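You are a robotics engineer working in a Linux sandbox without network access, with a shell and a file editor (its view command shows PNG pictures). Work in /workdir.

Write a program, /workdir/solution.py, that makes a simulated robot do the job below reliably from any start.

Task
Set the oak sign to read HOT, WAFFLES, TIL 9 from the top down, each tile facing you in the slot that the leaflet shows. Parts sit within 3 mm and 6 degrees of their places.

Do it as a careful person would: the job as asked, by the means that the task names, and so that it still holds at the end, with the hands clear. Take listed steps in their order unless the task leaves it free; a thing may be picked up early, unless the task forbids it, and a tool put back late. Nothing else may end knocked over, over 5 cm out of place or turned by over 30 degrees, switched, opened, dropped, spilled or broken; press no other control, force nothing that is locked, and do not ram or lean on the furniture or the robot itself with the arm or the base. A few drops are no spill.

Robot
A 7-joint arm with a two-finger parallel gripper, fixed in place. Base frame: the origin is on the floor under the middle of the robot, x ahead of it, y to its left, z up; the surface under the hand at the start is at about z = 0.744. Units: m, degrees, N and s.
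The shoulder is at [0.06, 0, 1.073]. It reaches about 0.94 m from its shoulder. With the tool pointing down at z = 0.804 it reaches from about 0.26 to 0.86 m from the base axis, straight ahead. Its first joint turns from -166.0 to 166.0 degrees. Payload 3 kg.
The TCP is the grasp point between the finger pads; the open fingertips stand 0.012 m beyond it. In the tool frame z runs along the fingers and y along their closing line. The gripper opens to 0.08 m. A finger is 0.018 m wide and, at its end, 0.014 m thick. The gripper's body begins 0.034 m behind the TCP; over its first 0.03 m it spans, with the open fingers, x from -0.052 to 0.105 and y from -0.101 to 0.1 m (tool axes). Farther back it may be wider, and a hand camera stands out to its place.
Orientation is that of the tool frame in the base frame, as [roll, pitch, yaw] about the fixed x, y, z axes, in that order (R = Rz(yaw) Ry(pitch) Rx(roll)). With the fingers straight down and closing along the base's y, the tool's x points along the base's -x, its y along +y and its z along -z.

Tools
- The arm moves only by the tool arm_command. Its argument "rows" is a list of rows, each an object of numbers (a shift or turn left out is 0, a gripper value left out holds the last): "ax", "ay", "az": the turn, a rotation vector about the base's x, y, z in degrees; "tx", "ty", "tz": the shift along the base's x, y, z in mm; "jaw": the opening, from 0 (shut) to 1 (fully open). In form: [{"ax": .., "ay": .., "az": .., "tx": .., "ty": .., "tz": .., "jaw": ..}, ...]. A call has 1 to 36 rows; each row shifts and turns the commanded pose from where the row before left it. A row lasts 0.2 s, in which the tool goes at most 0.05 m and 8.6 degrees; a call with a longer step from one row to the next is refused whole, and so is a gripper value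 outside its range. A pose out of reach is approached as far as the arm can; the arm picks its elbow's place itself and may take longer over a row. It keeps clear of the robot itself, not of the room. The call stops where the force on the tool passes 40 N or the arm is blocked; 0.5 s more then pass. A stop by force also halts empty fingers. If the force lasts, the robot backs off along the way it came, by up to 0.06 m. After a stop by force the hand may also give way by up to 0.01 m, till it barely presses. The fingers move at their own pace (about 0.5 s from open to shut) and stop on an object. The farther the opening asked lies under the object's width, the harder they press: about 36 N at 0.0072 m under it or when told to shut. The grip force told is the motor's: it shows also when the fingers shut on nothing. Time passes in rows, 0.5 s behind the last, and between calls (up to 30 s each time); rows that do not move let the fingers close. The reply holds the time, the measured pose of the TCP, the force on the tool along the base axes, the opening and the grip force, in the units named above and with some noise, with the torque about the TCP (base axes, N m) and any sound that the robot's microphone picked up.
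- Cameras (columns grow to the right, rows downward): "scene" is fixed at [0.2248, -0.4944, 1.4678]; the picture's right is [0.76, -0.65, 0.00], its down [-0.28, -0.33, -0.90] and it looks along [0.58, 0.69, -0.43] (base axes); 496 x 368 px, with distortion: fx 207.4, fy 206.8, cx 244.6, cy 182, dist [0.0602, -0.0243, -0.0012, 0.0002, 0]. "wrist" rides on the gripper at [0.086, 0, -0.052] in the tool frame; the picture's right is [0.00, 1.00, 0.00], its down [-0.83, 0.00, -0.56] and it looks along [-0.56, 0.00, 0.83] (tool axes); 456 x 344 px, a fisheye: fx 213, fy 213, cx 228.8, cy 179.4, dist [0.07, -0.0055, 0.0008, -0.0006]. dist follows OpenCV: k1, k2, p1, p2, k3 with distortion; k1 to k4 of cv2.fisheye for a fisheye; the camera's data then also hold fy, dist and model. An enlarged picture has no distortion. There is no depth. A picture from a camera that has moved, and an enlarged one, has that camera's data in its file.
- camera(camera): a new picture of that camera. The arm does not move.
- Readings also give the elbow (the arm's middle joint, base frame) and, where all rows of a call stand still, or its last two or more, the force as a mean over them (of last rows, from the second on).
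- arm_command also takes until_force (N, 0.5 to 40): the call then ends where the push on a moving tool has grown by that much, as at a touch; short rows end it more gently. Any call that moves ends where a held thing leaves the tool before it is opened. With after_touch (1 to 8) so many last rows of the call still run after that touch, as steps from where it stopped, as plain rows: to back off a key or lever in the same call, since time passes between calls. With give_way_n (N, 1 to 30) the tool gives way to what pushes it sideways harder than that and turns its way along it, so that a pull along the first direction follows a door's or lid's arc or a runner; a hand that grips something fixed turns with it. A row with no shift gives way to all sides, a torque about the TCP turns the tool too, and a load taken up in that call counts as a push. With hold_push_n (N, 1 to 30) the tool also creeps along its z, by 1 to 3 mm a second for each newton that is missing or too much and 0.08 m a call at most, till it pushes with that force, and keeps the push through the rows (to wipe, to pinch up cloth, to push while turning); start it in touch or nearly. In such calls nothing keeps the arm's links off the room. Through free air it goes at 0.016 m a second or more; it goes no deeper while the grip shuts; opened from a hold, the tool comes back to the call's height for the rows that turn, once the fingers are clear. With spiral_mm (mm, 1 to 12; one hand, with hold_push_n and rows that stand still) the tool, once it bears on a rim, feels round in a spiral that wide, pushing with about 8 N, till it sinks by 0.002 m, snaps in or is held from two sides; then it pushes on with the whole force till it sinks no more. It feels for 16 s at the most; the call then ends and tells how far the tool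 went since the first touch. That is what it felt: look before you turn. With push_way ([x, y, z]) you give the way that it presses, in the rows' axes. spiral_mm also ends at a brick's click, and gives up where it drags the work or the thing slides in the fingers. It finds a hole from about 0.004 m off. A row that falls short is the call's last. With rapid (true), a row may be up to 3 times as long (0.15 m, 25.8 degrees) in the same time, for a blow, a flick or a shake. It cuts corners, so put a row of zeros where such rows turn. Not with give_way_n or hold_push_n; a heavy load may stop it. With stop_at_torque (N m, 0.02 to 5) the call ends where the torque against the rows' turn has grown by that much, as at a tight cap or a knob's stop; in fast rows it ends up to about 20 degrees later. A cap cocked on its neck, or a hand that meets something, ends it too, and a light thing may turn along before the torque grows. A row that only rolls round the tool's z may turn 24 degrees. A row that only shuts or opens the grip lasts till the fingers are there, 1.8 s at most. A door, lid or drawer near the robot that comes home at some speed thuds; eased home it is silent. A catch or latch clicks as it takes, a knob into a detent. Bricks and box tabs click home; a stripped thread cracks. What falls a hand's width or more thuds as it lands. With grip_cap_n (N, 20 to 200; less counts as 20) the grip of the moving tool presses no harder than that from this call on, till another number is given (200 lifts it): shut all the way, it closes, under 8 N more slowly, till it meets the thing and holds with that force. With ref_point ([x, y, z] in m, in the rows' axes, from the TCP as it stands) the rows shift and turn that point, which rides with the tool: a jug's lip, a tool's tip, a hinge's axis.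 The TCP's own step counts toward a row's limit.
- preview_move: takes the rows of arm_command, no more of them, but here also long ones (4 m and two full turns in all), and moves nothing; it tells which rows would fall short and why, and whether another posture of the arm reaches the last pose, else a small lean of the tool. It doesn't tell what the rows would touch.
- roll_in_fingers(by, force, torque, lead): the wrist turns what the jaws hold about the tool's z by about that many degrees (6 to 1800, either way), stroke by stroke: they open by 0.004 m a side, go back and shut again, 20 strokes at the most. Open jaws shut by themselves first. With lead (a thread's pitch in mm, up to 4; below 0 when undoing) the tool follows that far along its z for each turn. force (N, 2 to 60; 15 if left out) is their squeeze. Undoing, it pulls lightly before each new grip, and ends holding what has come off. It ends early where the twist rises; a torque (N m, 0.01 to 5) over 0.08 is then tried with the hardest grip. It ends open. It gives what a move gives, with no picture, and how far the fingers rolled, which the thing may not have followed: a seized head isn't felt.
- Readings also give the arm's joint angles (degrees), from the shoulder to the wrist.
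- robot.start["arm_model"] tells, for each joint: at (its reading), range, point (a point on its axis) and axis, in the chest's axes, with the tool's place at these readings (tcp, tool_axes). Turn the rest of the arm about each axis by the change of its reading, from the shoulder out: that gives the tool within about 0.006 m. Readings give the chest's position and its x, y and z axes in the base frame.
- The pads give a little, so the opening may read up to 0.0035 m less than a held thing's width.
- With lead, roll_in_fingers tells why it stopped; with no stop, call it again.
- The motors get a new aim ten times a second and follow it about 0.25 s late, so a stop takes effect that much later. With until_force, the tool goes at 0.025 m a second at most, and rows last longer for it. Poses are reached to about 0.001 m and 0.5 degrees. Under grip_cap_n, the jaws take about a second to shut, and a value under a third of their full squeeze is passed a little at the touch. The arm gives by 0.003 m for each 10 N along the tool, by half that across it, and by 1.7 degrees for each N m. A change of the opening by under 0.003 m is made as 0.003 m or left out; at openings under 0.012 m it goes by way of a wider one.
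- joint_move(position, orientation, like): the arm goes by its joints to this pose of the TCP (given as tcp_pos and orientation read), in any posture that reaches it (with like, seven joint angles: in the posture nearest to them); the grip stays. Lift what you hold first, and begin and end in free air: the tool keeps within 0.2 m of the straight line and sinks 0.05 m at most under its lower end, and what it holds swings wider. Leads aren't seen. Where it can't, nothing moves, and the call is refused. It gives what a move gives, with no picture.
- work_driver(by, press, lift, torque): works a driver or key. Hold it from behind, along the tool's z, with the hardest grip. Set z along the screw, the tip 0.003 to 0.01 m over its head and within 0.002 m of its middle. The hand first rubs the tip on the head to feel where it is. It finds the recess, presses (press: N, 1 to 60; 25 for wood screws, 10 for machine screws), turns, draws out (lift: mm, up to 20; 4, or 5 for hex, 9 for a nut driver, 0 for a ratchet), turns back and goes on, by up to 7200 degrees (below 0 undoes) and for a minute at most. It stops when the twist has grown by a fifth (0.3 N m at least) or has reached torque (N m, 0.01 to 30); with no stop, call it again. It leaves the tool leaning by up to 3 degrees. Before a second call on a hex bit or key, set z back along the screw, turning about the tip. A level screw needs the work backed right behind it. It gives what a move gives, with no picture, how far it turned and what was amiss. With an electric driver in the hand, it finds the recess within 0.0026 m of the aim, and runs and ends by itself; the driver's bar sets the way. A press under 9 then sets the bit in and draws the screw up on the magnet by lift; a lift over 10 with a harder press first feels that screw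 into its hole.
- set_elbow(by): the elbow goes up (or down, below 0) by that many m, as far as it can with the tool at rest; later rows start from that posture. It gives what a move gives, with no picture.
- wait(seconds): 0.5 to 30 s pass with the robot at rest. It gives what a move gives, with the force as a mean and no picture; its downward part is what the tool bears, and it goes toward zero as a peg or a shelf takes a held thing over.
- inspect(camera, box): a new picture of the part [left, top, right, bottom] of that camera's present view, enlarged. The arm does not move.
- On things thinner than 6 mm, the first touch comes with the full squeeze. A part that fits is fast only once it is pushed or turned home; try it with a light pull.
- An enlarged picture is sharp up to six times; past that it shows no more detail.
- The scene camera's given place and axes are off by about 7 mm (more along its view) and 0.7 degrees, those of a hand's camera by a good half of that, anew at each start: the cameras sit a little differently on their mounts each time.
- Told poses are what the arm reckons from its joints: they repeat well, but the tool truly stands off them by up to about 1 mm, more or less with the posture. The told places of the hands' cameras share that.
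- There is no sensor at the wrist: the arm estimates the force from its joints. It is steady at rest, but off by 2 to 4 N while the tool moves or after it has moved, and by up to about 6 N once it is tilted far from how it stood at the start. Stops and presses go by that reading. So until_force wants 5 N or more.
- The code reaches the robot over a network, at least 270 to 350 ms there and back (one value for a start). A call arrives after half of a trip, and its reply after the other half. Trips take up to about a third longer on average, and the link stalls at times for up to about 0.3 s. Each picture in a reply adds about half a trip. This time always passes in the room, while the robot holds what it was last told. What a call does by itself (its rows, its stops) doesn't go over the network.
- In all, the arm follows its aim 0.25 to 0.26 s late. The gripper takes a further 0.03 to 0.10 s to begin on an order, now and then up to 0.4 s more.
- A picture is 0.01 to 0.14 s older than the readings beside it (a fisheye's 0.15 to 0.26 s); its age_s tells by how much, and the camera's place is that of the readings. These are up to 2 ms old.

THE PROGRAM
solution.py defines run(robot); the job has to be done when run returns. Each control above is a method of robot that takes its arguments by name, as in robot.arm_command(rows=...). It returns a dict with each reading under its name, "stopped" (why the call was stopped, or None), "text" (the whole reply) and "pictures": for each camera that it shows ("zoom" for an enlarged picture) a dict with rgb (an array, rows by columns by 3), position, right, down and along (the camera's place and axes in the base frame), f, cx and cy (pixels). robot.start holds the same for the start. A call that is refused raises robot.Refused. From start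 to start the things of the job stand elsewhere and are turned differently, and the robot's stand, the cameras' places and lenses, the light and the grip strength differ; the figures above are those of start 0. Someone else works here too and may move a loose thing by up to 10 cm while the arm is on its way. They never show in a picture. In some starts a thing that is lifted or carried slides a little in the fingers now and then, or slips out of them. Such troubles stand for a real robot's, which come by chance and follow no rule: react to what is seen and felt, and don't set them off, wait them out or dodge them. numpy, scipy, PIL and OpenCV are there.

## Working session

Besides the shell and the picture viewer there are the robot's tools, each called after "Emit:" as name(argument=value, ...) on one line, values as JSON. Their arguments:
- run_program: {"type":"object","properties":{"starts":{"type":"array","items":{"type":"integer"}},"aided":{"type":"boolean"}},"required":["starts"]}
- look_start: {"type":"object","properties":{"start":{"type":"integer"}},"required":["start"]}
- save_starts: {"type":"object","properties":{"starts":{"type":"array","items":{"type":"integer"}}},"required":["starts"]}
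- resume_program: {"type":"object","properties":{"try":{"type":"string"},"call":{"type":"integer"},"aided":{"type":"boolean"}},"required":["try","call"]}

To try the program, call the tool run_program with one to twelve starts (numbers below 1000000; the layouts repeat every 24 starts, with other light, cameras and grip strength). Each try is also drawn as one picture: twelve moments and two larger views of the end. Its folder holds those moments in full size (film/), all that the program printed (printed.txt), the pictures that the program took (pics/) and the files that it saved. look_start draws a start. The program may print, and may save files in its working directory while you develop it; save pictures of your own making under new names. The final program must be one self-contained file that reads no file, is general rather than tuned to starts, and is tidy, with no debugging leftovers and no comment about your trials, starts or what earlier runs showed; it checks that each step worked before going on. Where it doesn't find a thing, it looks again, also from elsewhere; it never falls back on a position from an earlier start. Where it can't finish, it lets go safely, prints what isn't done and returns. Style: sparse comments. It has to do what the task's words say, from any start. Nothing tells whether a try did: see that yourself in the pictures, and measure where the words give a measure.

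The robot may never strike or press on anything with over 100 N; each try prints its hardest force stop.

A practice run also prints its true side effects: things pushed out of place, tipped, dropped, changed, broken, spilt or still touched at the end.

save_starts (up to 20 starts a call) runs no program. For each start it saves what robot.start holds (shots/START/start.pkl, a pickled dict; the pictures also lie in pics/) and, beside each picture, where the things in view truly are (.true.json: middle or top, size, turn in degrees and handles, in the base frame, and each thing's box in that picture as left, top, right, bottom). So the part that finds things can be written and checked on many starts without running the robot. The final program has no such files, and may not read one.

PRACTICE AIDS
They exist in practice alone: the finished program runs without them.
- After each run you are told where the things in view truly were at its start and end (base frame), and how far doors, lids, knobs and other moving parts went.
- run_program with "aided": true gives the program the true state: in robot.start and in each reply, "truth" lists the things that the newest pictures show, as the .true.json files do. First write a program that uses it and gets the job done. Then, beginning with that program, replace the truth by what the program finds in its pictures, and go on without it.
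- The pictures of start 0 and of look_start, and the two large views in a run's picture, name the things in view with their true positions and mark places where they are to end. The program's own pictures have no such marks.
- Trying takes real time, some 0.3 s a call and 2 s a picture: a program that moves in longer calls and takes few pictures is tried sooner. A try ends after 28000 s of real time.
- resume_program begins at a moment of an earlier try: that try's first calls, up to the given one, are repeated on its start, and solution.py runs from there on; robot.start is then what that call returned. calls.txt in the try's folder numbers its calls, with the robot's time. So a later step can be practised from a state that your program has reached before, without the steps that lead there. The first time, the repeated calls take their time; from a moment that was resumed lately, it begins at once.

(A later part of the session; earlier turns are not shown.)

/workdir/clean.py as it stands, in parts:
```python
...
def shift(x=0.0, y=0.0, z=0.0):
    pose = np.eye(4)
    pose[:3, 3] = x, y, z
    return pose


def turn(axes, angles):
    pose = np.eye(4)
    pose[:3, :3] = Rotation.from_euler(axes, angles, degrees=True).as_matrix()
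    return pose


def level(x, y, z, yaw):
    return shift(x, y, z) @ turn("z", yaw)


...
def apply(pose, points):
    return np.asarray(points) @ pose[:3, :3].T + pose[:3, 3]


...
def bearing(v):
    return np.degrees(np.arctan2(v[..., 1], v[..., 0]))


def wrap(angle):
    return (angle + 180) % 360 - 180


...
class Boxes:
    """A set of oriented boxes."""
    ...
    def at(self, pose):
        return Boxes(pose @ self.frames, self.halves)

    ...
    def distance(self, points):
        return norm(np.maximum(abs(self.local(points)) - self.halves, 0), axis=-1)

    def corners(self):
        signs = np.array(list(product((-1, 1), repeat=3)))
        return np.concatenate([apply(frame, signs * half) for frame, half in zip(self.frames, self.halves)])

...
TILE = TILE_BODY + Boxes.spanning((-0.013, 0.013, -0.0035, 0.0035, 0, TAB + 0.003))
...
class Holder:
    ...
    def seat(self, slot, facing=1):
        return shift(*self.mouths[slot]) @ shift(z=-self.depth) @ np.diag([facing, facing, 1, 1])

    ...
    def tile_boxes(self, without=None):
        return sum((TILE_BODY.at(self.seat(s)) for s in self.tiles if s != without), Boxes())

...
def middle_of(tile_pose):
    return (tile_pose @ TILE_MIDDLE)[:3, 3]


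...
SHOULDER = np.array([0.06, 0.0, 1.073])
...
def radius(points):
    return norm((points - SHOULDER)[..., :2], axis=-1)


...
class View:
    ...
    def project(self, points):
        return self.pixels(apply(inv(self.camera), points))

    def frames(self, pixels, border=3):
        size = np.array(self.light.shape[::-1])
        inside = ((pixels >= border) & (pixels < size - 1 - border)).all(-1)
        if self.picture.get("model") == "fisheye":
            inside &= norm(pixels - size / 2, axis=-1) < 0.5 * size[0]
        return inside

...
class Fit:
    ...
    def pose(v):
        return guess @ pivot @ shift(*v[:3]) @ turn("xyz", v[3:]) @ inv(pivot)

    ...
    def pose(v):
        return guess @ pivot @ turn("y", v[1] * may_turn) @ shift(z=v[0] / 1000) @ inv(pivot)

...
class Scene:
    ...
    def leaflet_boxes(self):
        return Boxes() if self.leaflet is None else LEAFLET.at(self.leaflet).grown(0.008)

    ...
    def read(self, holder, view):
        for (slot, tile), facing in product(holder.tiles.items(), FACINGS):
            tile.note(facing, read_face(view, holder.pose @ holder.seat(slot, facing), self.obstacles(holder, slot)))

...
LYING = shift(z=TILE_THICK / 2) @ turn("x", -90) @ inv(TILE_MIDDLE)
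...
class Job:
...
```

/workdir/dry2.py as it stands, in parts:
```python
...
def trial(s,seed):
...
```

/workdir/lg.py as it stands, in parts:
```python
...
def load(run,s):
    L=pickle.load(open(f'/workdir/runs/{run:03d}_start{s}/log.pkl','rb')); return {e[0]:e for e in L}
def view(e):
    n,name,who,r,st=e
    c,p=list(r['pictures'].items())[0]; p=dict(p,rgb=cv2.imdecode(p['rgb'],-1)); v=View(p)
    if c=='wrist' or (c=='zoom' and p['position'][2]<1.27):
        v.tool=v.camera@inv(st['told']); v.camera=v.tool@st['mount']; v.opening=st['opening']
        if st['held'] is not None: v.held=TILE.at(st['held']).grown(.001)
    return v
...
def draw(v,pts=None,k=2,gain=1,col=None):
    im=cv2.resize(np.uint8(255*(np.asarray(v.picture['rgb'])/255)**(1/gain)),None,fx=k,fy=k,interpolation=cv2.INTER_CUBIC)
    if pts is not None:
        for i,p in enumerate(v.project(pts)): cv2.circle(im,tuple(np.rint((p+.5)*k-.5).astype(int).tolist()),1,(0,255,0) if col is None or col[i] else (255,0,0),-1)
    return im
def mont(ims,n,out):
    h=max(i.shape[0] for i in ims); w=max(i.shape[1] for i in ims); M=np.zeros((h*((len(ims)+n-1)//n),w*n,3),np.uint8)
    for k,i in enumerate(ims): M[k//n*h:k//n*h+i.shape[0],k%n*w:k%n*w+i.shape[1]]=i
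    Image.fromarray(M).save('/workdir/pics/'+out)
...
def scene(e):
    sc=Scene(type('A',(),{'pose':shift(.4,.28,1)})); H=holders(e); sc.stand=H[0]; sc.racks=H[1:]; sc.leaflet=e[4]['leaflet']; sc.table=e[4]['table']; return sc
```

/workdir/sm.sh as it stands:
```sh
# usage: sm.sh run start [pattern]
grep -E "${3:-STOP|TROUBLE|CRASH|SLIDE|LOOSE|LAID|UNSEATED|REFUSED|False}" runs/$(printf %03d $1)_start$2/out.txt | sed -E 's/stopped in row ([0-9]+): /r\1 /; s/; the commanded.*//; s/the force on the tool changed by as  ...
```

```bash
cd /workdir && for s in 0 1 9; do echo == $s; sh sm.sh 19 $s "TROUBLE|CRASH|LOOSE|LAID|UNSEATED|REFUSED|insert rack" 170; done
```

```text
== 0
[59] TROUBLE TESTDROP T [719.7 225.9 965.8]
[61] TROUBLE in insert a tile slipped out of the fingers
[68] dark_spots LOOSE [[649.6 195.7 748.3] [579.6 110.7 748.3] [564.6 50.7 748.3]] 0.1s
[75] find_tile LOOSE [652.4 193.9 746.8] normal [ -0. 0. -10.] up [-9.4 3.4 0. ] 0.85 1.0s
[75] loose_grasp LOOSE None 0.3s
[146] TROUBLE TESTDROP A [678.2 -55. 935.5]
[148] TROUBLE in insert a tile slipped out of the fingers
[154] dark_spots LOOSE [[ 624.4 5.2 768.3] [ 619.4 -164.8 748.3] [ 679.4 -24.8 768.3]] 0.1s
[162] find_tile LOOSE [630. 8.1 766.8] normal [-0. 0. 10.] up [9.5 3. 0. ] 0.88 0.9s
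[162] loose_grasp LOOSE at [-0. 11.9 22. ] closing [10. -0. -0.] polar [ 0.6 0.6 0.8 -163. 4.4 -14.3] open 50 0.2s
[172] put_down LAID [ 498.2 -169.2 757. ] normal [-2.2 -2.6 9.4] up [-6.1 -7.2 -3.4] polar [ -20.7 0.5 0.9 -289.4 4.7 -1.6] 0.2s
[179] find_tile LOOSE [ 498.4 -169.2 746.8] normal [ -0. -0. -10.] up [-6.5 -7.6 0. ] 1.00 1.0s
[179] loose_grasp LOOSE at [ -0. -12.8 46. ] closing [10. 0. 0.] polar [ -23. 0.5 0.8 -107.2 25.8 -8. ] open 50 0.3s
[190] put_down LAID [ 512.7 -155.8 778.4] normal [3.5 9.4 0. ] up [-0. -0. 10.] polar [ -20.6 0.5 0.9 -269.6 63.2 0.4] 0.3s
[197] find_tile LOOSE [ 501.4 -186.3 746.8] normal [-0. -0. 10.] up [-3.5 -9.4 -0. ] 0.99 1.1s
[197] loose_grasp LOOSE at [ 0. 12.8 46. ] closing [-10. 0. -0.] polar [-24.8 0.5 0.8 -85.4 26.9 2.2] open 50 0.2s
[206] put_down LAID [ 520.7 -127.3 773.4] normal [-6.4 -7.7 -0. ] up [ 0. -0. 10.] polar [ -16.8 0.5 0.9 -293.2 57.9 -24.7] 0.3s
[213] find_tile LOOSE [ 519.9 -127.7 772.8] normal [-6.4 -7.7 0. ] up [ 0. 0. 10.] 0.87 1.0s
[213] loose_grasp LOOSE at [ 0. -0. 51.] closing [-0. 10. 0.] polar [-15.5 0.5 0.8 -24.2 -0. 0. ] open 22 0.4s
[232] insert rack 4 1 -> True 0.7s
[303] TROUBLE TESTDROP S [643.9 328.8 980.3]
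[305] TROUBLE in insert a tile slipped out of the fingers
[311] dark_spots LOOSE [[654.5 190.8 748.3] [854.5 580.8 748.3] [494.5 240.8 748.3]] 0.1s
[319] find_tile LOOSE [652.5 193.8 746.8] normal [ 0. -0. 10.] up [-9.4 3.4 0. ] 0.83 1.0s
[319] loose_grasp LOOSE None 0.3s
[353] TROUBLE in insert a tile slipped out of the fingers
[359] dark_spots LOOSE [[ 838.6 -190.5 767. ] [ 733.6 -5.5 768.3] [ 753.6 -65.5 768.3]] 0.1s
[367] find_tile LOOSE [ 834.7 -190.4 765.5] normal [ 0. -0. 10.] up [ 9.7 -2.3 -0. ] 0.91 0.9s
[367] loose_grasp LOOSE at [ 0. 11.9 35. ] closing [10. -0. 0.] polar [ -13.8 0.8 0.8 -179.3 0.2 -15. ] open 50 0.2s
[378] put_down LAID [ 615.5 -189.3 747.7] normal [-0. 0. 10.] up [ -0. -10. 0.] polar [ -19.3 0.6 0.8 -250.8 -14. -4.9] 0.3s
[385] find_tile LOOSE [ 615.7 -189.2 746.8] normal [-0. 0. 10.] up [ -0. -10. 0.] 0.99 1.0s
[385] loose_grasp LOOSE at [ 0. 12.8 46. ] closing [-10. 0. -0.] polar [-20.3 0.6 0.8 -69.9 25.4 9.3] open 50 0.2s
[395] put_down LAID [ 540.7 -155.8 775.4] normal [ 9.9 -1.7 0. ] up [-0. -0. 10.] polar [ -17.8 0.5 0.9 -171.9 -8.8 62.3] 0.3s
[403] find_tile LOOSE [ 506.9 -149.9 746.8] normal [-0. 0. 10.] up [-9.9 1.7 -0. ] 0.97 0.9s
[403] loose_grasp LOOSE at [ 0. 11.9 29.5] closing [ 0. -0. 10.] polar [-18.5 0.5 0.8 -81.3 14.8 2.3] open 71 0.2s
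[413] put_down LAID [ 533.1 -147.1 746.7] normal [ 0. -0. 10.] up [-3.5 -9.4 -0. ] polar [-17.3 0.5 0.8 -2.9 0.8 15. ] 0.2s
[419] find_tile LOOSE [ 532.9 -151.2 746.8] normal [ 0. -0. -10.] up [-3.9 -9.2 0. ] 0.99 0.9s
[419] loose_grasp LOOSE at [ -0. -12.8 46. ] closing [10. 0. 0.] polar [-19.6 0.5 0.8 -93.4 27. -1.6] open 50 0.2s
[432] find_tile LOOSE [ 566. -209.8 746.8] normal [ 0. 0. 10.] up [-4.1 -9.1 0. ] 0.99 0.9s
[432] loose_grasp LOOSE at [ 0. 12.8 46. ] closing [-10. -0. 0.] polar [-24.2 0.5 0.8 -90. 27. 0. ] open 50 0.2s
[442] put_down LAID [ 559.3 -175.6 773.9] normal [ 9.9 1.7 -0. ] up [-0. 0. 10.] polar [ -18.7 0.5 0.9 -151.4 -30.2 55.2] 0.3s
[449] find_tile LOOSE [ 586.1 -171.4 746.8] normal [ 0. -0. -10.] up [9.9 1.7 0. ] 0.96 1.0s
[449] loose_grasp LOOSE at [ 0. -12.8 46. ] closing [10. -0. -0.] polar [-17.3 0.6 0.8 27.1 -12.3 24. ] open 50 0.2s
[460] put_down LAID [ 552. -169.7 773.8] normal [-9.9 1.7 0. ] up [-0. -0. 10.] polar [ -18.8 0.5 0.9 -171.1 -9.6 62.2] 0.3s
[469] find_tile LOOSE [ 523. -165.5 746.8] normal [ -0. -0. -10.] up [-9.9 1.7 -0. ] 0.85 0.9s
[469] loose_grasp LOOSE at [ -0. -10. 29.5] closing [ 0. 0. 10.] polar [-19.7 0.5 0.8 -79.8 0. -0. ] open 71 0.3s
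[479] put_down LAID [ 548.5 -162.9 747.1] normal [ 0. -0. -10.] up [-3.4 -9.4 0. ] polar [-18.4 0.5 0.8 -1.6 -0. 0. ] 0.2s
[485] find_tile LOOSE [ 548.4 -164.7 746.8] normal [-0. 0. 10.] up [-3.7 -9.3 0. ] 0.98 0.9s
[485] loose_grasp LOOSE at [ 0. 12.8 46. ] closing [-10. 0. 0.] polar [-20.5 0.5 0.8 -90.9 27. -0.4] open 50 0.2s
[496] put_down LAID [ 542.8 -154.8 773.7] normal [ 9.9 -1.7 0. ] up [-0. 0. 10.] polar [ -17.6 0.5 0.9 -172.2 -8.5 62.5] 0.3s
[503] find_tile LOOSE [ 543.7 -155.1 772.8] normal [ 9.9 -1.7 -0. ] up [ 0. -0. 10.] 0.92 1.0s
[503] loose_grasp LOOSE at [ 0. 0. 51.] closing [ 0. -10. 0.] polar [-17.8 0.5 0.8 -81.9 -0. 0. ] open 22 0.4s
[522] insert rack 2 1 -> True 0.5s
[528] TROUBLE in pick a tile slipped out of the fingers
[535] dark_spots LOOSE [[650.2 190.4 748.3] [855.2 50.4 748.3] [615.2 275.4 767. ]] 0.1s
[544] find_tile LOOSE [652.5 194.2 746.8] normal [ 0. 0. 10.] up [-9.4 3.4 0. ] 0.81 0.9s
[544] loose_grasp LOOSE None 0.2s
== 1
[41] TROUBLE TESTDROP O [ 448.1 -474.2 984.1]
[43] TROUBLE in insert a tile slipped out of the fingers
[49] dark_spots LOOSE [[ 593.6 -439.4 752.4] [ 198.6 -224.4 752.4]] 0.1s
[57] find_tile LOOSE [ 598.8 -445.4 750.9] normal [ 0. -0. 10.] up [-9.9 1.5 0. ] 0.92 1.0s
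[57] loose_grasp LOOSE None 0.2s
[110] TROUBLE TESTDROP F [ 564.8 -290.2 948. ]
[112] TROUBLE in insert a tile slipped out of the fingers
[118] dark_spots LOOSE [[ 595.3 -442. 752.4] [ 315.3 -112. 752.4] [ 575.3 -147. 752.4]] 0.1s
[126] find_tile LOOSE [ 599.1 -445.4 750.9] normal [ 0. -0. 10.] up [-9.9 1.5 0. ] 0.94 1.0s
[126] loose_grasp LOOSE None 0.2s
[194] TROUBLE TESTDROP I [ 579.1 -226.8 873.4]
[196] TROUBLE in insert a tile slipped out of the fingers
[202] dark_spots LOOSE [[ 509.5 -209. 752.4] [ 579.5 -144. 752.4] [ 329.5 -94. 752.4]] 0.1s
[209] find_tile LOOSE [ 509.1 -205. 750.9] normal [ 0. -0. 10.] up [-10. -0.8 0. ] 0.95 1.0s
[209] loose_grasp LOOSE at [-0. 10. 29.5] closing [ 0. 0. -10.] polar [ -24.5 0.5 0.8 -241. -0. 0. ] open 71 0.3s
[219] put_down LAID [ 506.6 -155. 750.9] normal [ 0. 0. 10.] up [ 9.8 -1.8 -0. ] polar [-19.2 0.5 0.9 -81. -0. -0. ] 0.2s
[225] find_tile LOOSE [ 506.4 -155. 750.9] normal [ 0. -0. -10.] up [ 9.8 -1.8 0. ] 0.99 1.0s
[225] loose_grasp LOOSE at [ 0. -12.8 46. ] closing [10. -0. -0.] polar [-18.9 0.5 0.8 8.3 -3.9 26.7] open 50 0.3s
[236] put_down LAID [ 472.2 -157.9 776.8] normal [-3.4 -9.4 -0. ] up [-0. -0. 10.] polar [-19.4 0.4 0.9 -90.7 -63. 0.6] 0.4s
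[243] find_tile LOOSE [ 472.3 -157.3 776.9] normal [-3.5 -9.4 0. ] up [ 0. 0. 10.] 0.94 0.9s
[243] loose_grasp LOOSE at [ 0. 0. 51.] closing [ -0. -10. 0.] polar [ -20.9 0.4 0.8 -179.7 -0. 0. ] open 22 0.4s
[259] insert rack 3 -1 -> True 0.4s
[296] TROUBLE in insert a tile slipped out of the fingers
[302] dark_spots LOOSE [[ 139.5 -309.9 752.4] [ 419.5 -439.9 752.4] [ 209.5 -234.9 752.4]] 0.1s
[311] find_tile LOOSE [ 63.8 -279.2 779. ] normal [ 4.4 -4. -8. ] up [-8.9 -1. -4.4] 0.20 0.9s
[318] find_tile LOOSE [ 415.6 -444.4 750.9] normal [-5.9 2.6 7.6] up [5.6 8.1 1.5] 0.32 0.8s
[324] dark_spots LOOSE [[ 414.5 -444.9 752.4] [ 229.5 -204.9 752.4] [ 574.5 -434.9 752.4]] 0.6s
[331] find_tile LOOSE [ 410.8 -437.6 757.2] normal [-2.9 -0.9 9.5] up [-8.1 -5.1 -2.9] 0.24 1.5s
[337] find_tile LOOSE [ 598.8 -445.3 750.9] normal [ 0. -0. 10.] up [-9.9 1.5 0. ] 0.87 0.9s
[337] loose_grasp LOOSE None 0.2s
== 9
[42] TROUBLE TESTDROP H [284.2 502.6 974.3]
[44] TROUBLE in insert a tile slipped out of the fingers
[50] dark_spots LOOSE [[154.2 252.8 742.6] [ 94.2 587.8 742.6] [ 34.2 357.8 742.6]] 0.1s
[58] find_tile LOOSE [104.8 611.1 773.8] normal [-3.1 -9.5 -0. ] up [ 0. -0. 10.] 0.00 1.0s
[64] find_tile LOOSE [ 88.8 322.5 764.8] normal [6.5 7.2 2.3] up [ 0.2 -3.3 9.4] 0.47 0.9s
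[71] dark_spots LOOSE [[144.2 237.8 742.6] [ 54.2 597.8 742.6] [ -5.8 617.8 742.6]] 0.7s
[79] find_tile LOOSE [ 51.9 628.3 773.1] normal [-2.9 -9.6 -0.2] up [-0.1 -0.2 10. ] 0.00 1.0s
[85] find_tile LOOSE [ -1.4 645.3 773. ] normal [-2.8 -9.6 0. ] up [ 0. 0. 10.] 0.00 0.9s
[92] dark_spots LOOSE [[ 144.2 237.8 742.6] [-165.8 552.8 742.6] [ 344.2 472.8 742.6]] 1.1s
[98] find_tile LOOSE [-157. 502.9 773.7] normal [-7.6 1.4 6.3] up [-4.3 6.2 -6.5] 0.18 1.0s
[104] find_tile LOOSE [373.6 452.1 762. ] normal [-6.9 7.2 -0.1] up [3.4 3.4 8.8] 0.00 0.9s
[112] dark_spots LOOSE [[ 149.2 237.8 742.6] [ 104.2 582.8 742.6] [-165.8 552.8 742.6]] 1.3s
[118] find_tile LOOSE [105.3 611.3 773.1] normal [-3.1 -9.5 -0.2] up [-0. -0.2 10. ] 0.00 1.6s
[126] find_tile LOOSE [-162.4 506.1 771.8] normal [-2.6 9.1 3.2] up [ 0.1 -3.2 9.5] 0.18 1.8s
[179] TROUBLE TESTDROP F [181.1 697.7 938.5]
[181] TROUBLE in insert a tile slipped out of the fingers
[188] dark_spots LOOSE [[286.2 667.6 742.6] [291.2 487.6 846.7] [116.2 522.6 742.6]] 0.1s
[196] find_tile LOOSE [292. 666.7 752.3] normal [-2.3 3.5 9.1] up [ 6.1 -6.7 4.2] 0.80 1.0s
[196] loose_grasp LOOSE at [-0.3 4.5 37.1] closing [-10. -0. -0.] polar [ 70.5 0.7 0.8 -119.9 1.6 2.9] open 50 0.6s
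[206] put_down LAID [370.6 237.7 766.8] normal [ 9.9 1.7 -0. ] up [ 0. -0. 10.] polar [ 37.1 0.4 0.9 -207.1 29.7 57.8] 0.7s
[213] find_tile LOOSE [371.2 238.2 767.1] normal [ 9.8 1.8 -0. ] up [ 0. 0. 10.] 0.81 1.0s
[213] loose_grasp LOOSE at [-0. 0. 51.] closing [ -0. -10. 0.] polar [ 37.4 0.4 0.8 -116.8 0. 0. ] open 22 0.4s
[232] insert rack 0 -1 -> True 0.6s
[331] TROUBLE TESTDROP F [369.9 433.3 983.8]
[333] TROUBLE in insert a tile slipped out of the fingers
[339] dark_spots LOOSE [[235.5 376.7 742.6] [230.5 181.7 742.6] [120.5 286.7 742.6]] 0.1s
[346] find_tile LOOSE [219. 369.2 747.6] normal [ 1.6 -3.1 9.4] up [6.8 7.2 1.2] 0.30 0.9s
[352] dark_spots LOOSE [[235.5 371.7 742.6] [820.5 216.7 742.6] [395.5 586.7 742.6]] 0.6s
[358] find_tile LOOSE [215. 355. 745.1] normal [-0.2 -2.4 9.7] up [-5.8 8. 1.9] 0.25 1.5s
[364] find_tile LOOSE [844.5 249.2 755.9] normal [-7.4 6.6 -1.3] up [ 6.7 7.4 -0.2] 0.00 0.9s
[372] find_tile LOOSE [383.1 592.9 736.5] normal [-2.1 -1.4 9.7] up [-5.6 8.3 -0.1] 0.48 0.9s
[379] dark_spots LOOSE [[235.5 376.7 742.6] [820.5 226.7 742.6] [ 95.5 581.7 742.6]] 0.9s
[385] find_tile LOOSE [801. 295.1 756.5] normal [-4.8 -8.1 -3.3] up [ 6.1 -5.8 5.3] 0.00 1.7s
[393] find_tile LOOSE [ 56.4 604. 740. ] normal [-3.1 -9.5 -0. ] up [ 9.4 -3. -1.3] 0.00 0.9s
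[401] dark_spots LOOSE [[235.5 376.7 742.6] [820.5 221.7 742.6] [415.5 411.7 761.4]] 1.3s
[408] find_tile LOOSE [371.1 453.3 751.2] normal [-1.9 -2.5 9.5] up [-3.3 9.3 1.8] 0.20 0.8s
[461] TROUBLE TESTDROP 9 [299.1 472.8 983.6]
[463] TROUBLE in insert a tile slipped out of the fingers
[469] dark_spots LOOSE [[189.5 221.2 742.6] [324.5 561.2 804.6] [234.5 376.2 742.6]] 0.1s
[476] find_tile LOOSE [311.9 541.7 810.6] normal [ 5. -7.2 4.8] up [ 8.4 5.4 -0.6] 0.34 1.0s
[483] find_tile LOOSE [208.1 356.7 748.9] normal [-3.3 -2.8 9. ] up [ 8.3 -5.4 1.4] 0.30 0.9s
[489] dark_spots LOOSE [[424.5 406.2 761.4] [144.5 236.2 742.6] [234.5 376.2 742.6]] 0.5s
[495] find_tile LOOSE [421.5 412.2 775.2] normal [ 8.3 -5.5 -0. ] up [ 5.5 8.3 -0. ] 0.87 0.9s
[495] loose_grasp LOOSE at [ 5. -0. 29.5] closing [-0. -0. 10.] polar [ 48.8 0.5 0.8 -262.2 -0. 0. ] open 71 0.5s
[504] put_down LAID [319. 259. 752.8] normal [ 6.4 -0. -7.7] up [-0. 10. -0.] polar [ 44.6 0.4 0.8 -224.5 35. 35.7] 0.5s
[510] find_tile LOOSE [317.5 259.3 741.1] normal [ 0. -0. -10.] up [ 0.2 10. -0. ] 0.00 0.9s
[517] dark_spots LOOSE [[219. 366.5 742.6] [324. 446.5 742.6] [264. 406.5 742.6]] 0.1s
[525] find_tile LOOSE [231.8 359. 741.1] normal [-0. 0. 10.] up [ 5.1 8.6 -0. ] 0.80 1.0s
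[525] loose_grasp LOOSE at [-7. 12.8 29.5] closing [ -0. -0. -10.] polar [ 63.4 0.4 0.8 -94.2 26.9 -2. ] open 71 0.3s
[535] put_down LAID [338. 252.8 748.1] normal [-0. -0. 10.] up [-0. 10. 0.] polar [ 41.6 0.4 0.9 -41.4 17.8 20.2] 0.3s
[541] find_tile LOOSE [341.4 253.3 744.9] normal [2. 0. 9.8] up [ 0.1 10. -0. ] 0.81 0.8s
[541] loose_grasp LOOSE at [ 2.6 12.5 45.9] closing [-9.8 2. -0. ] polar [ 43.8 0.4 0.8 45.5 -19.3 18.9] open 50 0.4s
[552] put_down LAID [363.4 219.8 767.4] normal [ 0. 0. 10.] up [ 9.8 1.8 -0. ] polar [ 34.8 0.4 0.9 -24.5 11. 24.1] 0.2s
[560] dark_spots LOOSE [[215.9 370.2 742.6] [260.9 410.2 742.6] [325.9 255.2 742.6]] 0.1s
[567] find_tile LOOSE [231.1 394.4 752.9] normal [-3.8 5.4 7.5] up [8.2 5.8 0. ] 0.35 0.8s
[573] find_tile LOOSE [278.7 424.4 750. ] normal [ 0.6 -2.3 -9.7] up [-8.1 -5.7 0.9] 0.33 0.8s
[579] find_tile LOOSE [360.2 224.3 754.4] normal [ 2.2 -9. 3.7] up [-9.1 -0.6 4. ] 0.32 0.8s
[587] dark_spots LOOSE [[ 255.9 405.2 742.6] [ 205.9 370.2 742.6] [ 180.9 -104.8 742.6]] 0.5s
[594] find_tile LOOSE [279.1 424. 749. ] normal [-0.1 -1.7 -9.8] up [-7.8 -6.1 1.2] 0.23 1.4s
[600] find_tile LOOSE [254. 406.3 759.7] normal [-5.9 5.5 5.9] up [ 2.6 8.2 -5. ] 0.25 1.4s
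[608] dark_spots LOOSE [[255.9 405.2 742.6] [205.9 370.2 742.6] [365.9 220.2 742.6]] 0.9s
[614] find_tile LOOSE [363. 223.4 749.4] normal [ 2.3 -8.1 -5.3] up [9.7 2.3 0.7] 0.46 0.9s
[622] dark_spots LOOSE [[210.9 375.2 742.6] [260.9 410.2 742.6] [320.9 250.2 742.6]] 1.2s
[630] find_tile LOOSE [363.3 220. 756.4] normal [ 1.8 -9.8 0. ] up [9.8 1.8 0. ] 0.80 1.6s
[630] loose_grasp LOOSE at [ 8. 0. 34.] closing [ 0. -10. -0.] polar [ 35.7 0.4 0.8 -205.5 16.8 35.2] open 19 0.4s
```

```bash
cd /workdir && cat > dr2.py <<'EOF'
from lg import *
import sys,re
def loose(e):
    """truth tiles that are not in known slots"""
    sc=scene(e); known=[middle_of(h.pose@h.seat(k)) for h in sc.holders for k in h.tiles]
    return [t for t in e[3].get('truth') or [] if t['name'].endswith('tile') and min(norm(np.array(t['centre'])-k) for k in known)>.012]
if __name__=='__main__':
  for run in map(int,sys.argv[1:]):
    for d in sorted(glob.glob(f'runs/{run:03d}_start*')):
        s=int(d.split('start')[1]); L=load(run,s); ns=sorted(L); txt=open(d+'/out.txt').read(); old=[]
        for n in ns:
            e=L[n]; r=e[3]
            if 'width' in r and e[4]['held'] is not None and r['width']<.003 and e[1]=='arm_command':
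                art='T' if f'[{n-2}] TROUBLE TESTDROP' in txt else 'N'; sc=scene(e); p=np.array(r['tcp_pos']); got=None
                for m in range(n+1,n+40):
                    if m not in L or L[m][4]['held'] is not None: break
                    c=[t for t in loose(L[m]) if all(norm(np.array(t['centre'])-o)>.01 for o in old)]
                    if c: got=c[0]; break
                o=f'{s} {n} {art} h={(p[2]-sc.table)*1e3:.0f}'
                if got:
                    c=np.array(got['centre']); old.append(c); h=min(sc.holders,key=lambda h:h.body.at(h.pose).distance(c).min())
                    o+=f" {got['name'][7:-5]} went {norm((c-p)[:2])*1e3:.0f} r={radius(c):.2f} tilt {got['tilt']} {h.name} {np.round(apply(inv(h.pose),c)*1000).astype(int)} yaw {wrap(got['yaw']-bearing(h.pose[:3,0])):.0f} leaf {np.round(apply(inv(sc.leaflet),c)*1000).astype(int)[:2]}"
                print(o)
        del L
EOF
python dr2.py 19; python - <<'EOF'
from dr2 import *
L=load(19,0); print(loose(L[74]) or loose(L[75]))
EOF
```

```text
0 61 T h=222 t went 74 r=0.62 tilt 90 rack [-113   -4    4] yaw -14 leaf [   6 -275]
0 148 T h=192 a went 79 r=0.57 tilt 90 stand [-98 -64  24] yaw 135 leaf [-176 -229]
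0 305 T h=237 s went 57 r=0.63 tilt 90 rack [-35  35  38] yaw -155 leaf [  91 -254]
0 353 N h=155 i went 38 r=0.80 tilt 90 rack [ 46 -31  22] yaw -24 leaf [-397 -409]
0 528 N h=96 nine went 0 r=0.73 tilt 0 rack [  0 -70  36] yaw -0 leaf [ 102 -364]
1 43 T h=237 o went 153 r=0.70 tilt 90 stand [-110  126    4] yaw -97 leaf [-199 -154]
1 112 T h=201 f went 138 r=0.55 tilt 90 rack [-124   83    4] yaw 146 leaf [-406 -361]
1 196 T h=126 i went 74 r=0.49 tilt 90 stand [ -11 -111    4] yaw -84 leaf [-317 -382]
1 296 N h=246 t went 46 r=0.57 tilt 90 stand [ 74 133  20] yaw 51 leaf [ -75 -290]
12 96 T h=194 h went 0 r=0.63 tilt 0 stand [-44  38 122] yaw -0 leaf [-309  -89]
12 215 T h=191 h went 126 r=0.64 tilt 0 stand [-44  37 122] yaw 0 leaf [-316  -98]
12 387 T h=201 f went 159 r=0.82 tilt 90 rack [ -12 -128    4] yaw -59 leaf [-565 -147]
12 507 T h=201 i went 64 r=0.77 tilt 90 stand [-204  -70    4] yaw 72 leaf [-504 -134]
13 44 T h=237 t went 20 r=0.64 tilt 90 rack [-5 11 22] yaw -71 leaf [ 108 -378]
13 203 T h=192 e went 12 r=0.63 tilt 64 rack [-113    8   25] yaw -174 leaf [-396 -321]
13 326 T h=201 l went 100 r=0.49 tilt 90 stand [ 58 -47  39] yaw -87 leaf [-178 -437]
19 74 T h=151 t went 26 r=0.69 tilt 90 rack [-7 10 22] yaw -92 leaf [  39 -276]
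19 221 T h=149 w went 140 r=0.82 tilt 90 stand [-129 -117    4] yaw 34 leaf [-120 -459]
19 431 T h=192 s went 0 r=0.60 tilt 0 stand [  79 -154   30] yaw -36 leaf [-139 -248]
19 541 T h=155 t went 72 r=0.84 tilt 90 stand [-153 -103    4] yaw 90 leaf [-127 -485]
2 63 T h=237 t went 0 r=0.67 tilt 1 stand [-127   32  134] yaw -75 leaf [-184 -338]
2 164 T h=192 a went 93 r=0.56 tilt 90 rack [136  64   4] yaw -34 leaf [-432 -134]
2 329 T h=191 s went 182 r=0.43 tilt 90 stand [ -31 -218    4] yaw 150 leaf [-261  -81]
2 495 T h=201 t went 107 r=0.70 tilt 90 rack [-118  -53    4] yaw -144 leaf [ -50 -367]
20 49 T h=164 h went 2 r=0.71 tilt 0 rack [119 -84  31] yaw 76 leaf [-402 -224]
20 166 T h=192 w went 53 r=0.60 tilt 90 stand [-204   15    5] yaw 166 leaf [ -28 -213]
20 305 T h=201 f went 41 r=0.67 tilt 90 rack [133 -37   5] yaw -24 leaf [-387 -178]
20 465 T h=156 h went 104 r=0.76 tilt 90 rack [  99 -129    5] yaw 68 leaf [-425 -268]
23 64 T h=193 t went 1 r=0.72 tilt 0 stand [ 40  46 134] yaw 3 leaf [-198 -395]
23 179 T h=237 w went 1 r=0.57 tilt 1 stand [-120   11   92] yaw 7 leaf [-243 -238]
23 287 T h=201 f went 71 r=0.57 tilt 90 stand [-138 -112    4] yaw 161 leaf [-367 -228]
23 421 T h=246 t went 5 r=0.61 tilt 0 stand [-88 -63  38] yaw 0 leaf [-314 -275]
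25 43 T h=237 o went 1 r=0.57 tilt 0 stand [  0  39 121] yaw 0 leaf [-198 -294]
25 131 T h=201 f went 5 r=0.59 tilt 0 stand [-44 -13  79] yaw 0 leaf [-266 -292]
25 200 T h=237 w went 35 r=0.63 tilt 90 stand [-83   3  81] yaw 1 leaf [-279 -252]
25 319 T h=201 nine went 334 r=0.15 tilt 180 stand [ 418 -115 -711] yaw -172 leaf [ -52 -715]
9 44 T h=237 h went 1 r=0.55 tilt 1 stand [-44  34 133] yaw 3 leaf [-365 -329]
9 181 T h=201 f went 115 r=0.71 tilt 67 stand [-144  -96   14] yaw 6 leaf [-453 -190]
9 333 T h=246 f went 55 r=0.55 tilt 90 rack [24 78 36] yaw 92 leaf [-200 -324]
9 463 T h=246 h went 133 r=0.40 tilt 90 stand [ 82 121   3] yaw 114 leaf [-324 -476]
[{'name': 'letter t tile', 'centre': [0.653, 0.194, 0.747], 'size': [0.038, 0.007, 0.059], 'yaw': 70.0, 'tilt': 90, 'foot_top_z': [0.744, 0.751]}]
```

```bash
cd /workdir && cat > top.py <<'EOF'
from lg import *
def topview(sc,tiles,c=None,span=.3,px=400,label=''):
    c=middle_of(tiles[0]) if c is None else c
    im=np.full((px,px,3),255,np.uint8)
    def P(p): q=(np.asarray(p)[...,:2]-c[:2])/span*px/2; return np.int32(np.stack([px/2-q[...,1],px/2-q[...,0]],-1))
    def bx(B,col):
        for f,h in zip(B.frames,B.halves):
            hull=cv2.convexHull(P(Boxes(f,h).corners())); cv2.fillPoly(im,[hull],col); cv2.polylines(im,[hull],True,(90,90,90))
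    bx(sc.leaflet_boxes(),(170,200,255))
    for h in sc.holders: bx(Boxes(h.body.frames[::-1],h.body.halves[::-1]).at(h.pose),(230,200,140)); bx(h.tile_boxes().at(h.pose),(0,0,0))
    for T in tiles: bx(TILE.at(T),(255,0,0))
    for r in (.4,.6,.8): cv2.circle(im,tuple(P(SHOULDER).tolist()),int(r/span*px/2),(0,170,0))
    cv2.putText(im,label,(4,16),0,.5,(0,0,200)); cv2.rectangle(im,(0,0),(px-1,px-1),(0,0,0))
    return im
def flat(x,y,z,up): return level(x,y,z-.0035,bearing(np.array(up))-90)@LYING
EOF
for s in 12 19; do sh sm.sh 19 $s "find_tile|loose_grasp" 150 | grep -B1 None; done
cat > t6.py <<'EOF'
from top import *
import dry2
ims=[]
for s,n,a in ((0,75,(.6524,.1939,.7468,(-9.4,3.4))),(1,57,(.5988,-.4454,.7509,(-9.9,1.5))),(12,520,(.794,-.306,.744,(np.cos(np.radians(14)),np.sin(np.radians(14))))),(19,555,(.609,.637,.734,(np.cos(np.radians(56)),np.sin(np.radians(56)))))):
    L=load(19,s); ims.append(topview(scene(L[n]),[flat(*a)],px=330,label=f'{s}')); del L
ab=Job.abandon
def abandon(J,why): ims.append(topview(J.scene,[J.arm.left_at],px=330,label=str(k))); ab(J,why)
Job.abandon=abandon
for k in (1009,1012,1016,1019,2101,2033,2011,2023): dry2.trial(k%1000,k)
mont(ims,4,'a.png')
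EOF
python t6.py
```

```text
[520] find_tile LOOSE [ 781.7 -270.9 743.1] normal [ 0. 0. -10.] up [4.1 9.1 0. ] 0.86 0.8s
[520] loose_grasp LOOSE None 0.2s
[89] find_tile LOOSE [342.5 625.3 752.5] normal [-0. 0. 10.] up [-8.5 5.2 -0. ] 0.94 1.0s
[89] loose_grasp LOOSE None 0.2s
--
[554] find_tile LOOSE [609.1 636.3 733.8] normal [ 0. 0. 10.] up [ 5.5 8.3 -0. ] 0.96 1.0s
[554] loose_grasp LOOSE None 0.1s
9 1009 left 11 r=0.83 z=3 A loose A could not be picked up. cpu 1
12 1012 left 11 r=0.91 z=3 A loose L could not be picked up. cpu 0
16 1016 left 9 r=0.71 z=3 A loose S could not be picked up. cpu 2
19 1019 left 5 r=0.57 z=3 A loose S could not be picked up. cpu 2
101 2101 left 6 r=0.56 z=3 A loose E could not be picked up. cpu 2
33 2033 left 13 r=0.84 z=3 A loose T could not be picked up. cpu 1
11 2011 left 10 r=0.84 z=3 A loose W could not be picked up. cpu 1
23 2023 left 7 r=0.64 z=22 A loose S could not be picked up. cpu 3
```

View /workdir/pics/a.png

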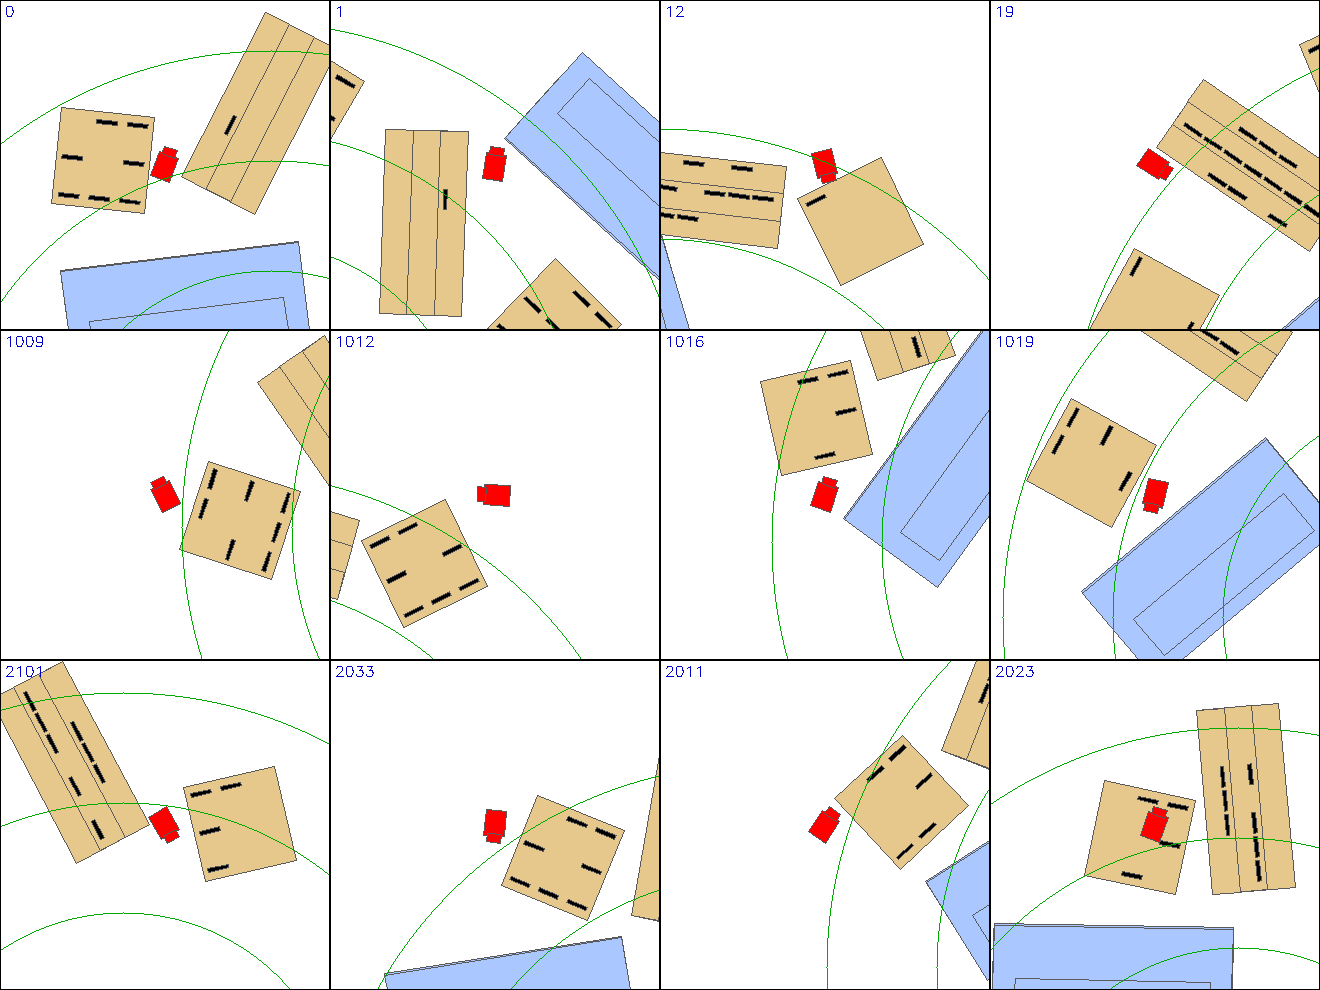

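```bash
cd /workdir && cat > t7.py <<'EOF'
from dr2 import *
ims=[]
for s,n in ((9,44),(9,333),(12,387),(13,203),(13,326),(20,49),(25,200)):
    L=load(19,s); ms=[m for m in range(n,n+10) if L[m][1]=='camera'][:3]
    ts=[t for m in range(n,n+30) for t in loose(L[m])]; p=np.array(L[n][3]['tcp_pos']); c=np.array(min(ts,key=lambda t:norm(np.array(t['centre'])[:2]-p[:2]))['centre'])
    for m in ms:
        v=view(L[m]); im=draw(v,None,1,1); q=v.project(c); im=cv2.copyMakeBorder(im,100,100,100,100,0); x,y=np.clip(q,-40,[490,380]).astype(int)+100
        im=cv2.resize(im[y-55:y+55,x-55:x+55],None,fx=2,fy=2,interpolation=cv2.INTER_CUBIC); cv2.circle(im,(110,110),36,(255,0,0)); cv2.putText(im,f'{s} {m}',(3,14),0,.45,(255,0,0)); ims.append(im)
    del L
mont(ims,6,'a.png')
EOF
python t7.py
```

```text
(no output)
```

View /workdir/pics/a.png

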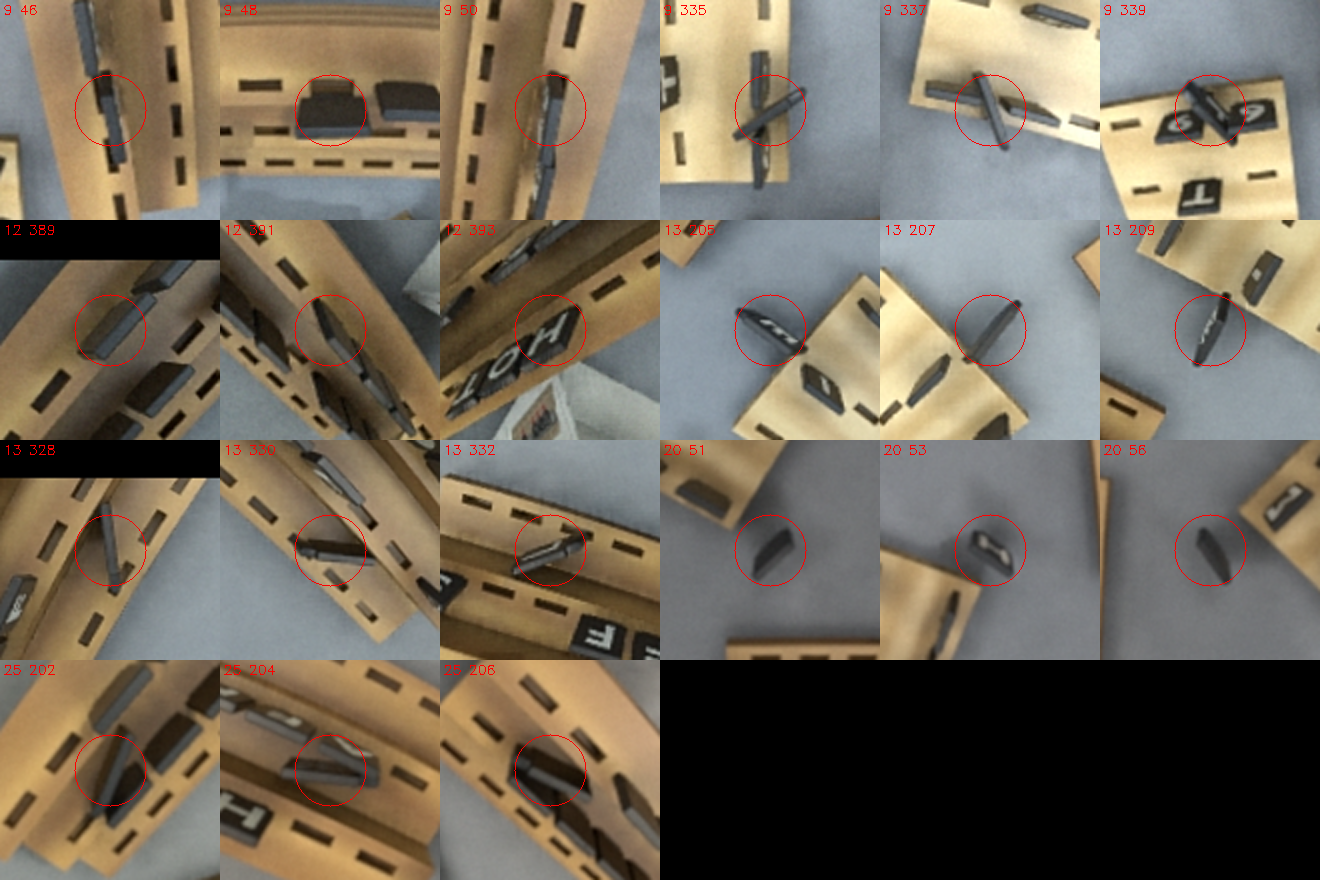

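```bash
cd /workdir && cat > t8.py <<'EOF'
from dr2 import *
for run in map(int,sys.argv[1:]):
  for d in sorted(glob.glob(f'runs/{run:03d}_start*')):
    s=int(d.split('start')[1]); L=load(run,s)
    for n,e in L.items():
        if e[2][0]=='set_down' and L[n+1][2][0]!='set_down' and e[4]['held'] is not None:
            r=e[3]; T=shift(*r['tcp_pos'])@turn('xyz',r['orientation']); H=T@e[4]['held']
            if H[2,2]<.99: continue
            c=apply(H,[0,0,.0295]); o=f"{s} {n} tilt {np.degrees(np.arccos(-T[2,2])):.0f} foot {(H[2,3]-e[4]['table'])*1e3:.1f} {'STOP' if r['stopped'] else ''} F{np.round(r['ft_force'])} w {r['width']} |"
            for m in (n-2,n-1,n,n+1,n+2,n+4):
                if m not in L: continue
                rr=L[m][3]; p=np.array(rr.get('tcp_pos',c)) if m<=n else c; ts=[t for t in loose(L[m]) if norm(np.array(t['centre'])-p)<.07]
                o+=f" {m-n}:{ts[0]['tilt']}" if ts else ''
                if ts and m==n: o+=str(np.round(apply(inv(H),ts[0]['centre'])*1e3-[0,0,29.5]))
            print(o)
    del L
EOF
python t8.py 19
```

```text
0 188 tilt 63 foot 5.6 STOP F[-0. -2.  1.] w 0.0367 | -2:0 -1:2 0:2[ 1. -1. -5.] 1:9 2:90 4:90
0 204 tilt 63 foot 0.6  F[2. 1. 1.] w 0.0371 | -2:90 -1:0 0:0[ 1.  0. -0.] 1:0 2:0 4:0
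0 393 tilt 63 foot 2.6 STOP F[ 2. -2.  1.] w 0.0367 | -2:4 -1:4 0:4[-1. -2. -2.] 1:86 2:90 4:90
0 440 tilt 63 foot 1.2  F[-1. -4.  4.] w 0.0371 | -2:87 -1:3 0:3[ 0. -1.  0.] 1:40 2:90 4:90
0 458 tilt 63 foot 1.0  F[ 2. -1.  4.] w 0.0371 | -2:0 -1:0 0:0[-0. -1. -1.] 1:87 2:90 4:90
0 494 tilt 63 foot 1.0 STOP F[-1. -2.  0.] w 0.0371 | -2:0 -1:0 0:0[ 0.  0. -1.] 1:1 2:0 4:0
1 234 tilt 63 foot -0.1  F[3. 3. 2.] w 0.037 | -2:90 -1:0 0:0[0. 0. 0.] 1:0 2:0 4:0
12 253 tilt 63 foot 0.7  F[ 2. -3.  5.] w 0.0369 | -2:0 -1:1 0:0[-0.  1.  0.] 1:41 2:90 4:90
12 287 tilt 63 foot -0.0  F[ 2. -0. -1.] w 0.0369 | -2:90 -1:0 0:0[-1. -0.  1.] 1:0 2:0 4:0
13 105 tilt 63 foot 1.0  F[-1. -3.  2.] w 0.0372 | -2:90 -1:0 0:0[-1. -0. -1.] 1:0 2:1 4:1
19 125 tilt 63 foot 0.7  F[-2.  7. -0.] w 0.0369 | -2:90 -1:0 0:0[-0. -0. -0.] 1:0 2:0 4:0
19 261 tilt 63 foot 0.3  F[-2.  6.  3.] w 0.0367 | -2:1 -1:1 0:0[ 0. -1. -0.] 1:90 2:90 4:90
19 295 tilt 63 foot -0.1  F[-1.  6.  1.] w 0.0367 | -2:0 -1:0 0:0[0. 0. 0.] 1:21 2:90 4:90
19 329 tilt 63 foot 0.8  F[-2.  7. -0.] w 0.0367 | -2:90 -1:0 0:0[-0.  1.  0.] 1:1 2:0 4:0
2 192 tilt 75 foot 0.7  F[-3.  3.  4.] w 0.0368 | -2:0 -1:0 0:0[ 0.  1. -1.] 1:90 2:90 4:90
2 226 tilt 63 foot 1.0  F[-3.  1.  6.] w 0.037 | -2:0 -1:0 0:0[ 0.  0. -1.] 1:0 2:0 4:0
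2 352 tilt 63 foot 0.9  F[-3.  2.  4.] w 0.0368 | -2:0 -1:1 0:1[-0. -0.  0.] 1:78 2:90 4:90
2 386 tilt 63 foot 1.2  F[-4.  3.  5.] w 0.037 | -2:0 -1:0 0:0[ 1.  1. -1.] 1:0 2:1 4:0
2 546 tilt 64 foot 0.9  F[-3.  1.  4.] w 0.037 | -2:90 -1:0 0:0[ 0. -1. -1.] 1:0 2:0 4:0
20 203 tilt 63 foot 0.8  F[1. 0. 4.] w 0.037 | -2:90 -1:0 0:0[ 1. -1.  1.] 1:1 2:0 4:0
20 368 tilt 63 foot 1.4 STOP F[0. 1. 0.] w 0.0372 | -2:0 -1:0 0:0[-0. -1.  0.] 1:1 2:1 4:1
23 325 tilt 63 foot 0.5  F[-0. -1.  4.] w 0.0372 | -2:0 -1:0 0:0[-0. -1. -0.] 1:0 2:0 4:0
25 440 tilt 63 foot -0.0  F[1. 2. 3.] w 0.0372 | -2:3 -1:1 0:1[-0.  0. -1.] 1:1 2:0 4:0
9 204 tilt 65 foot -0.3  F[-1.  1.  3.] w 0.0374 | -2:1 -1:1 0:1[-0. -1.  0.] 1:1 2:1 4:1
```

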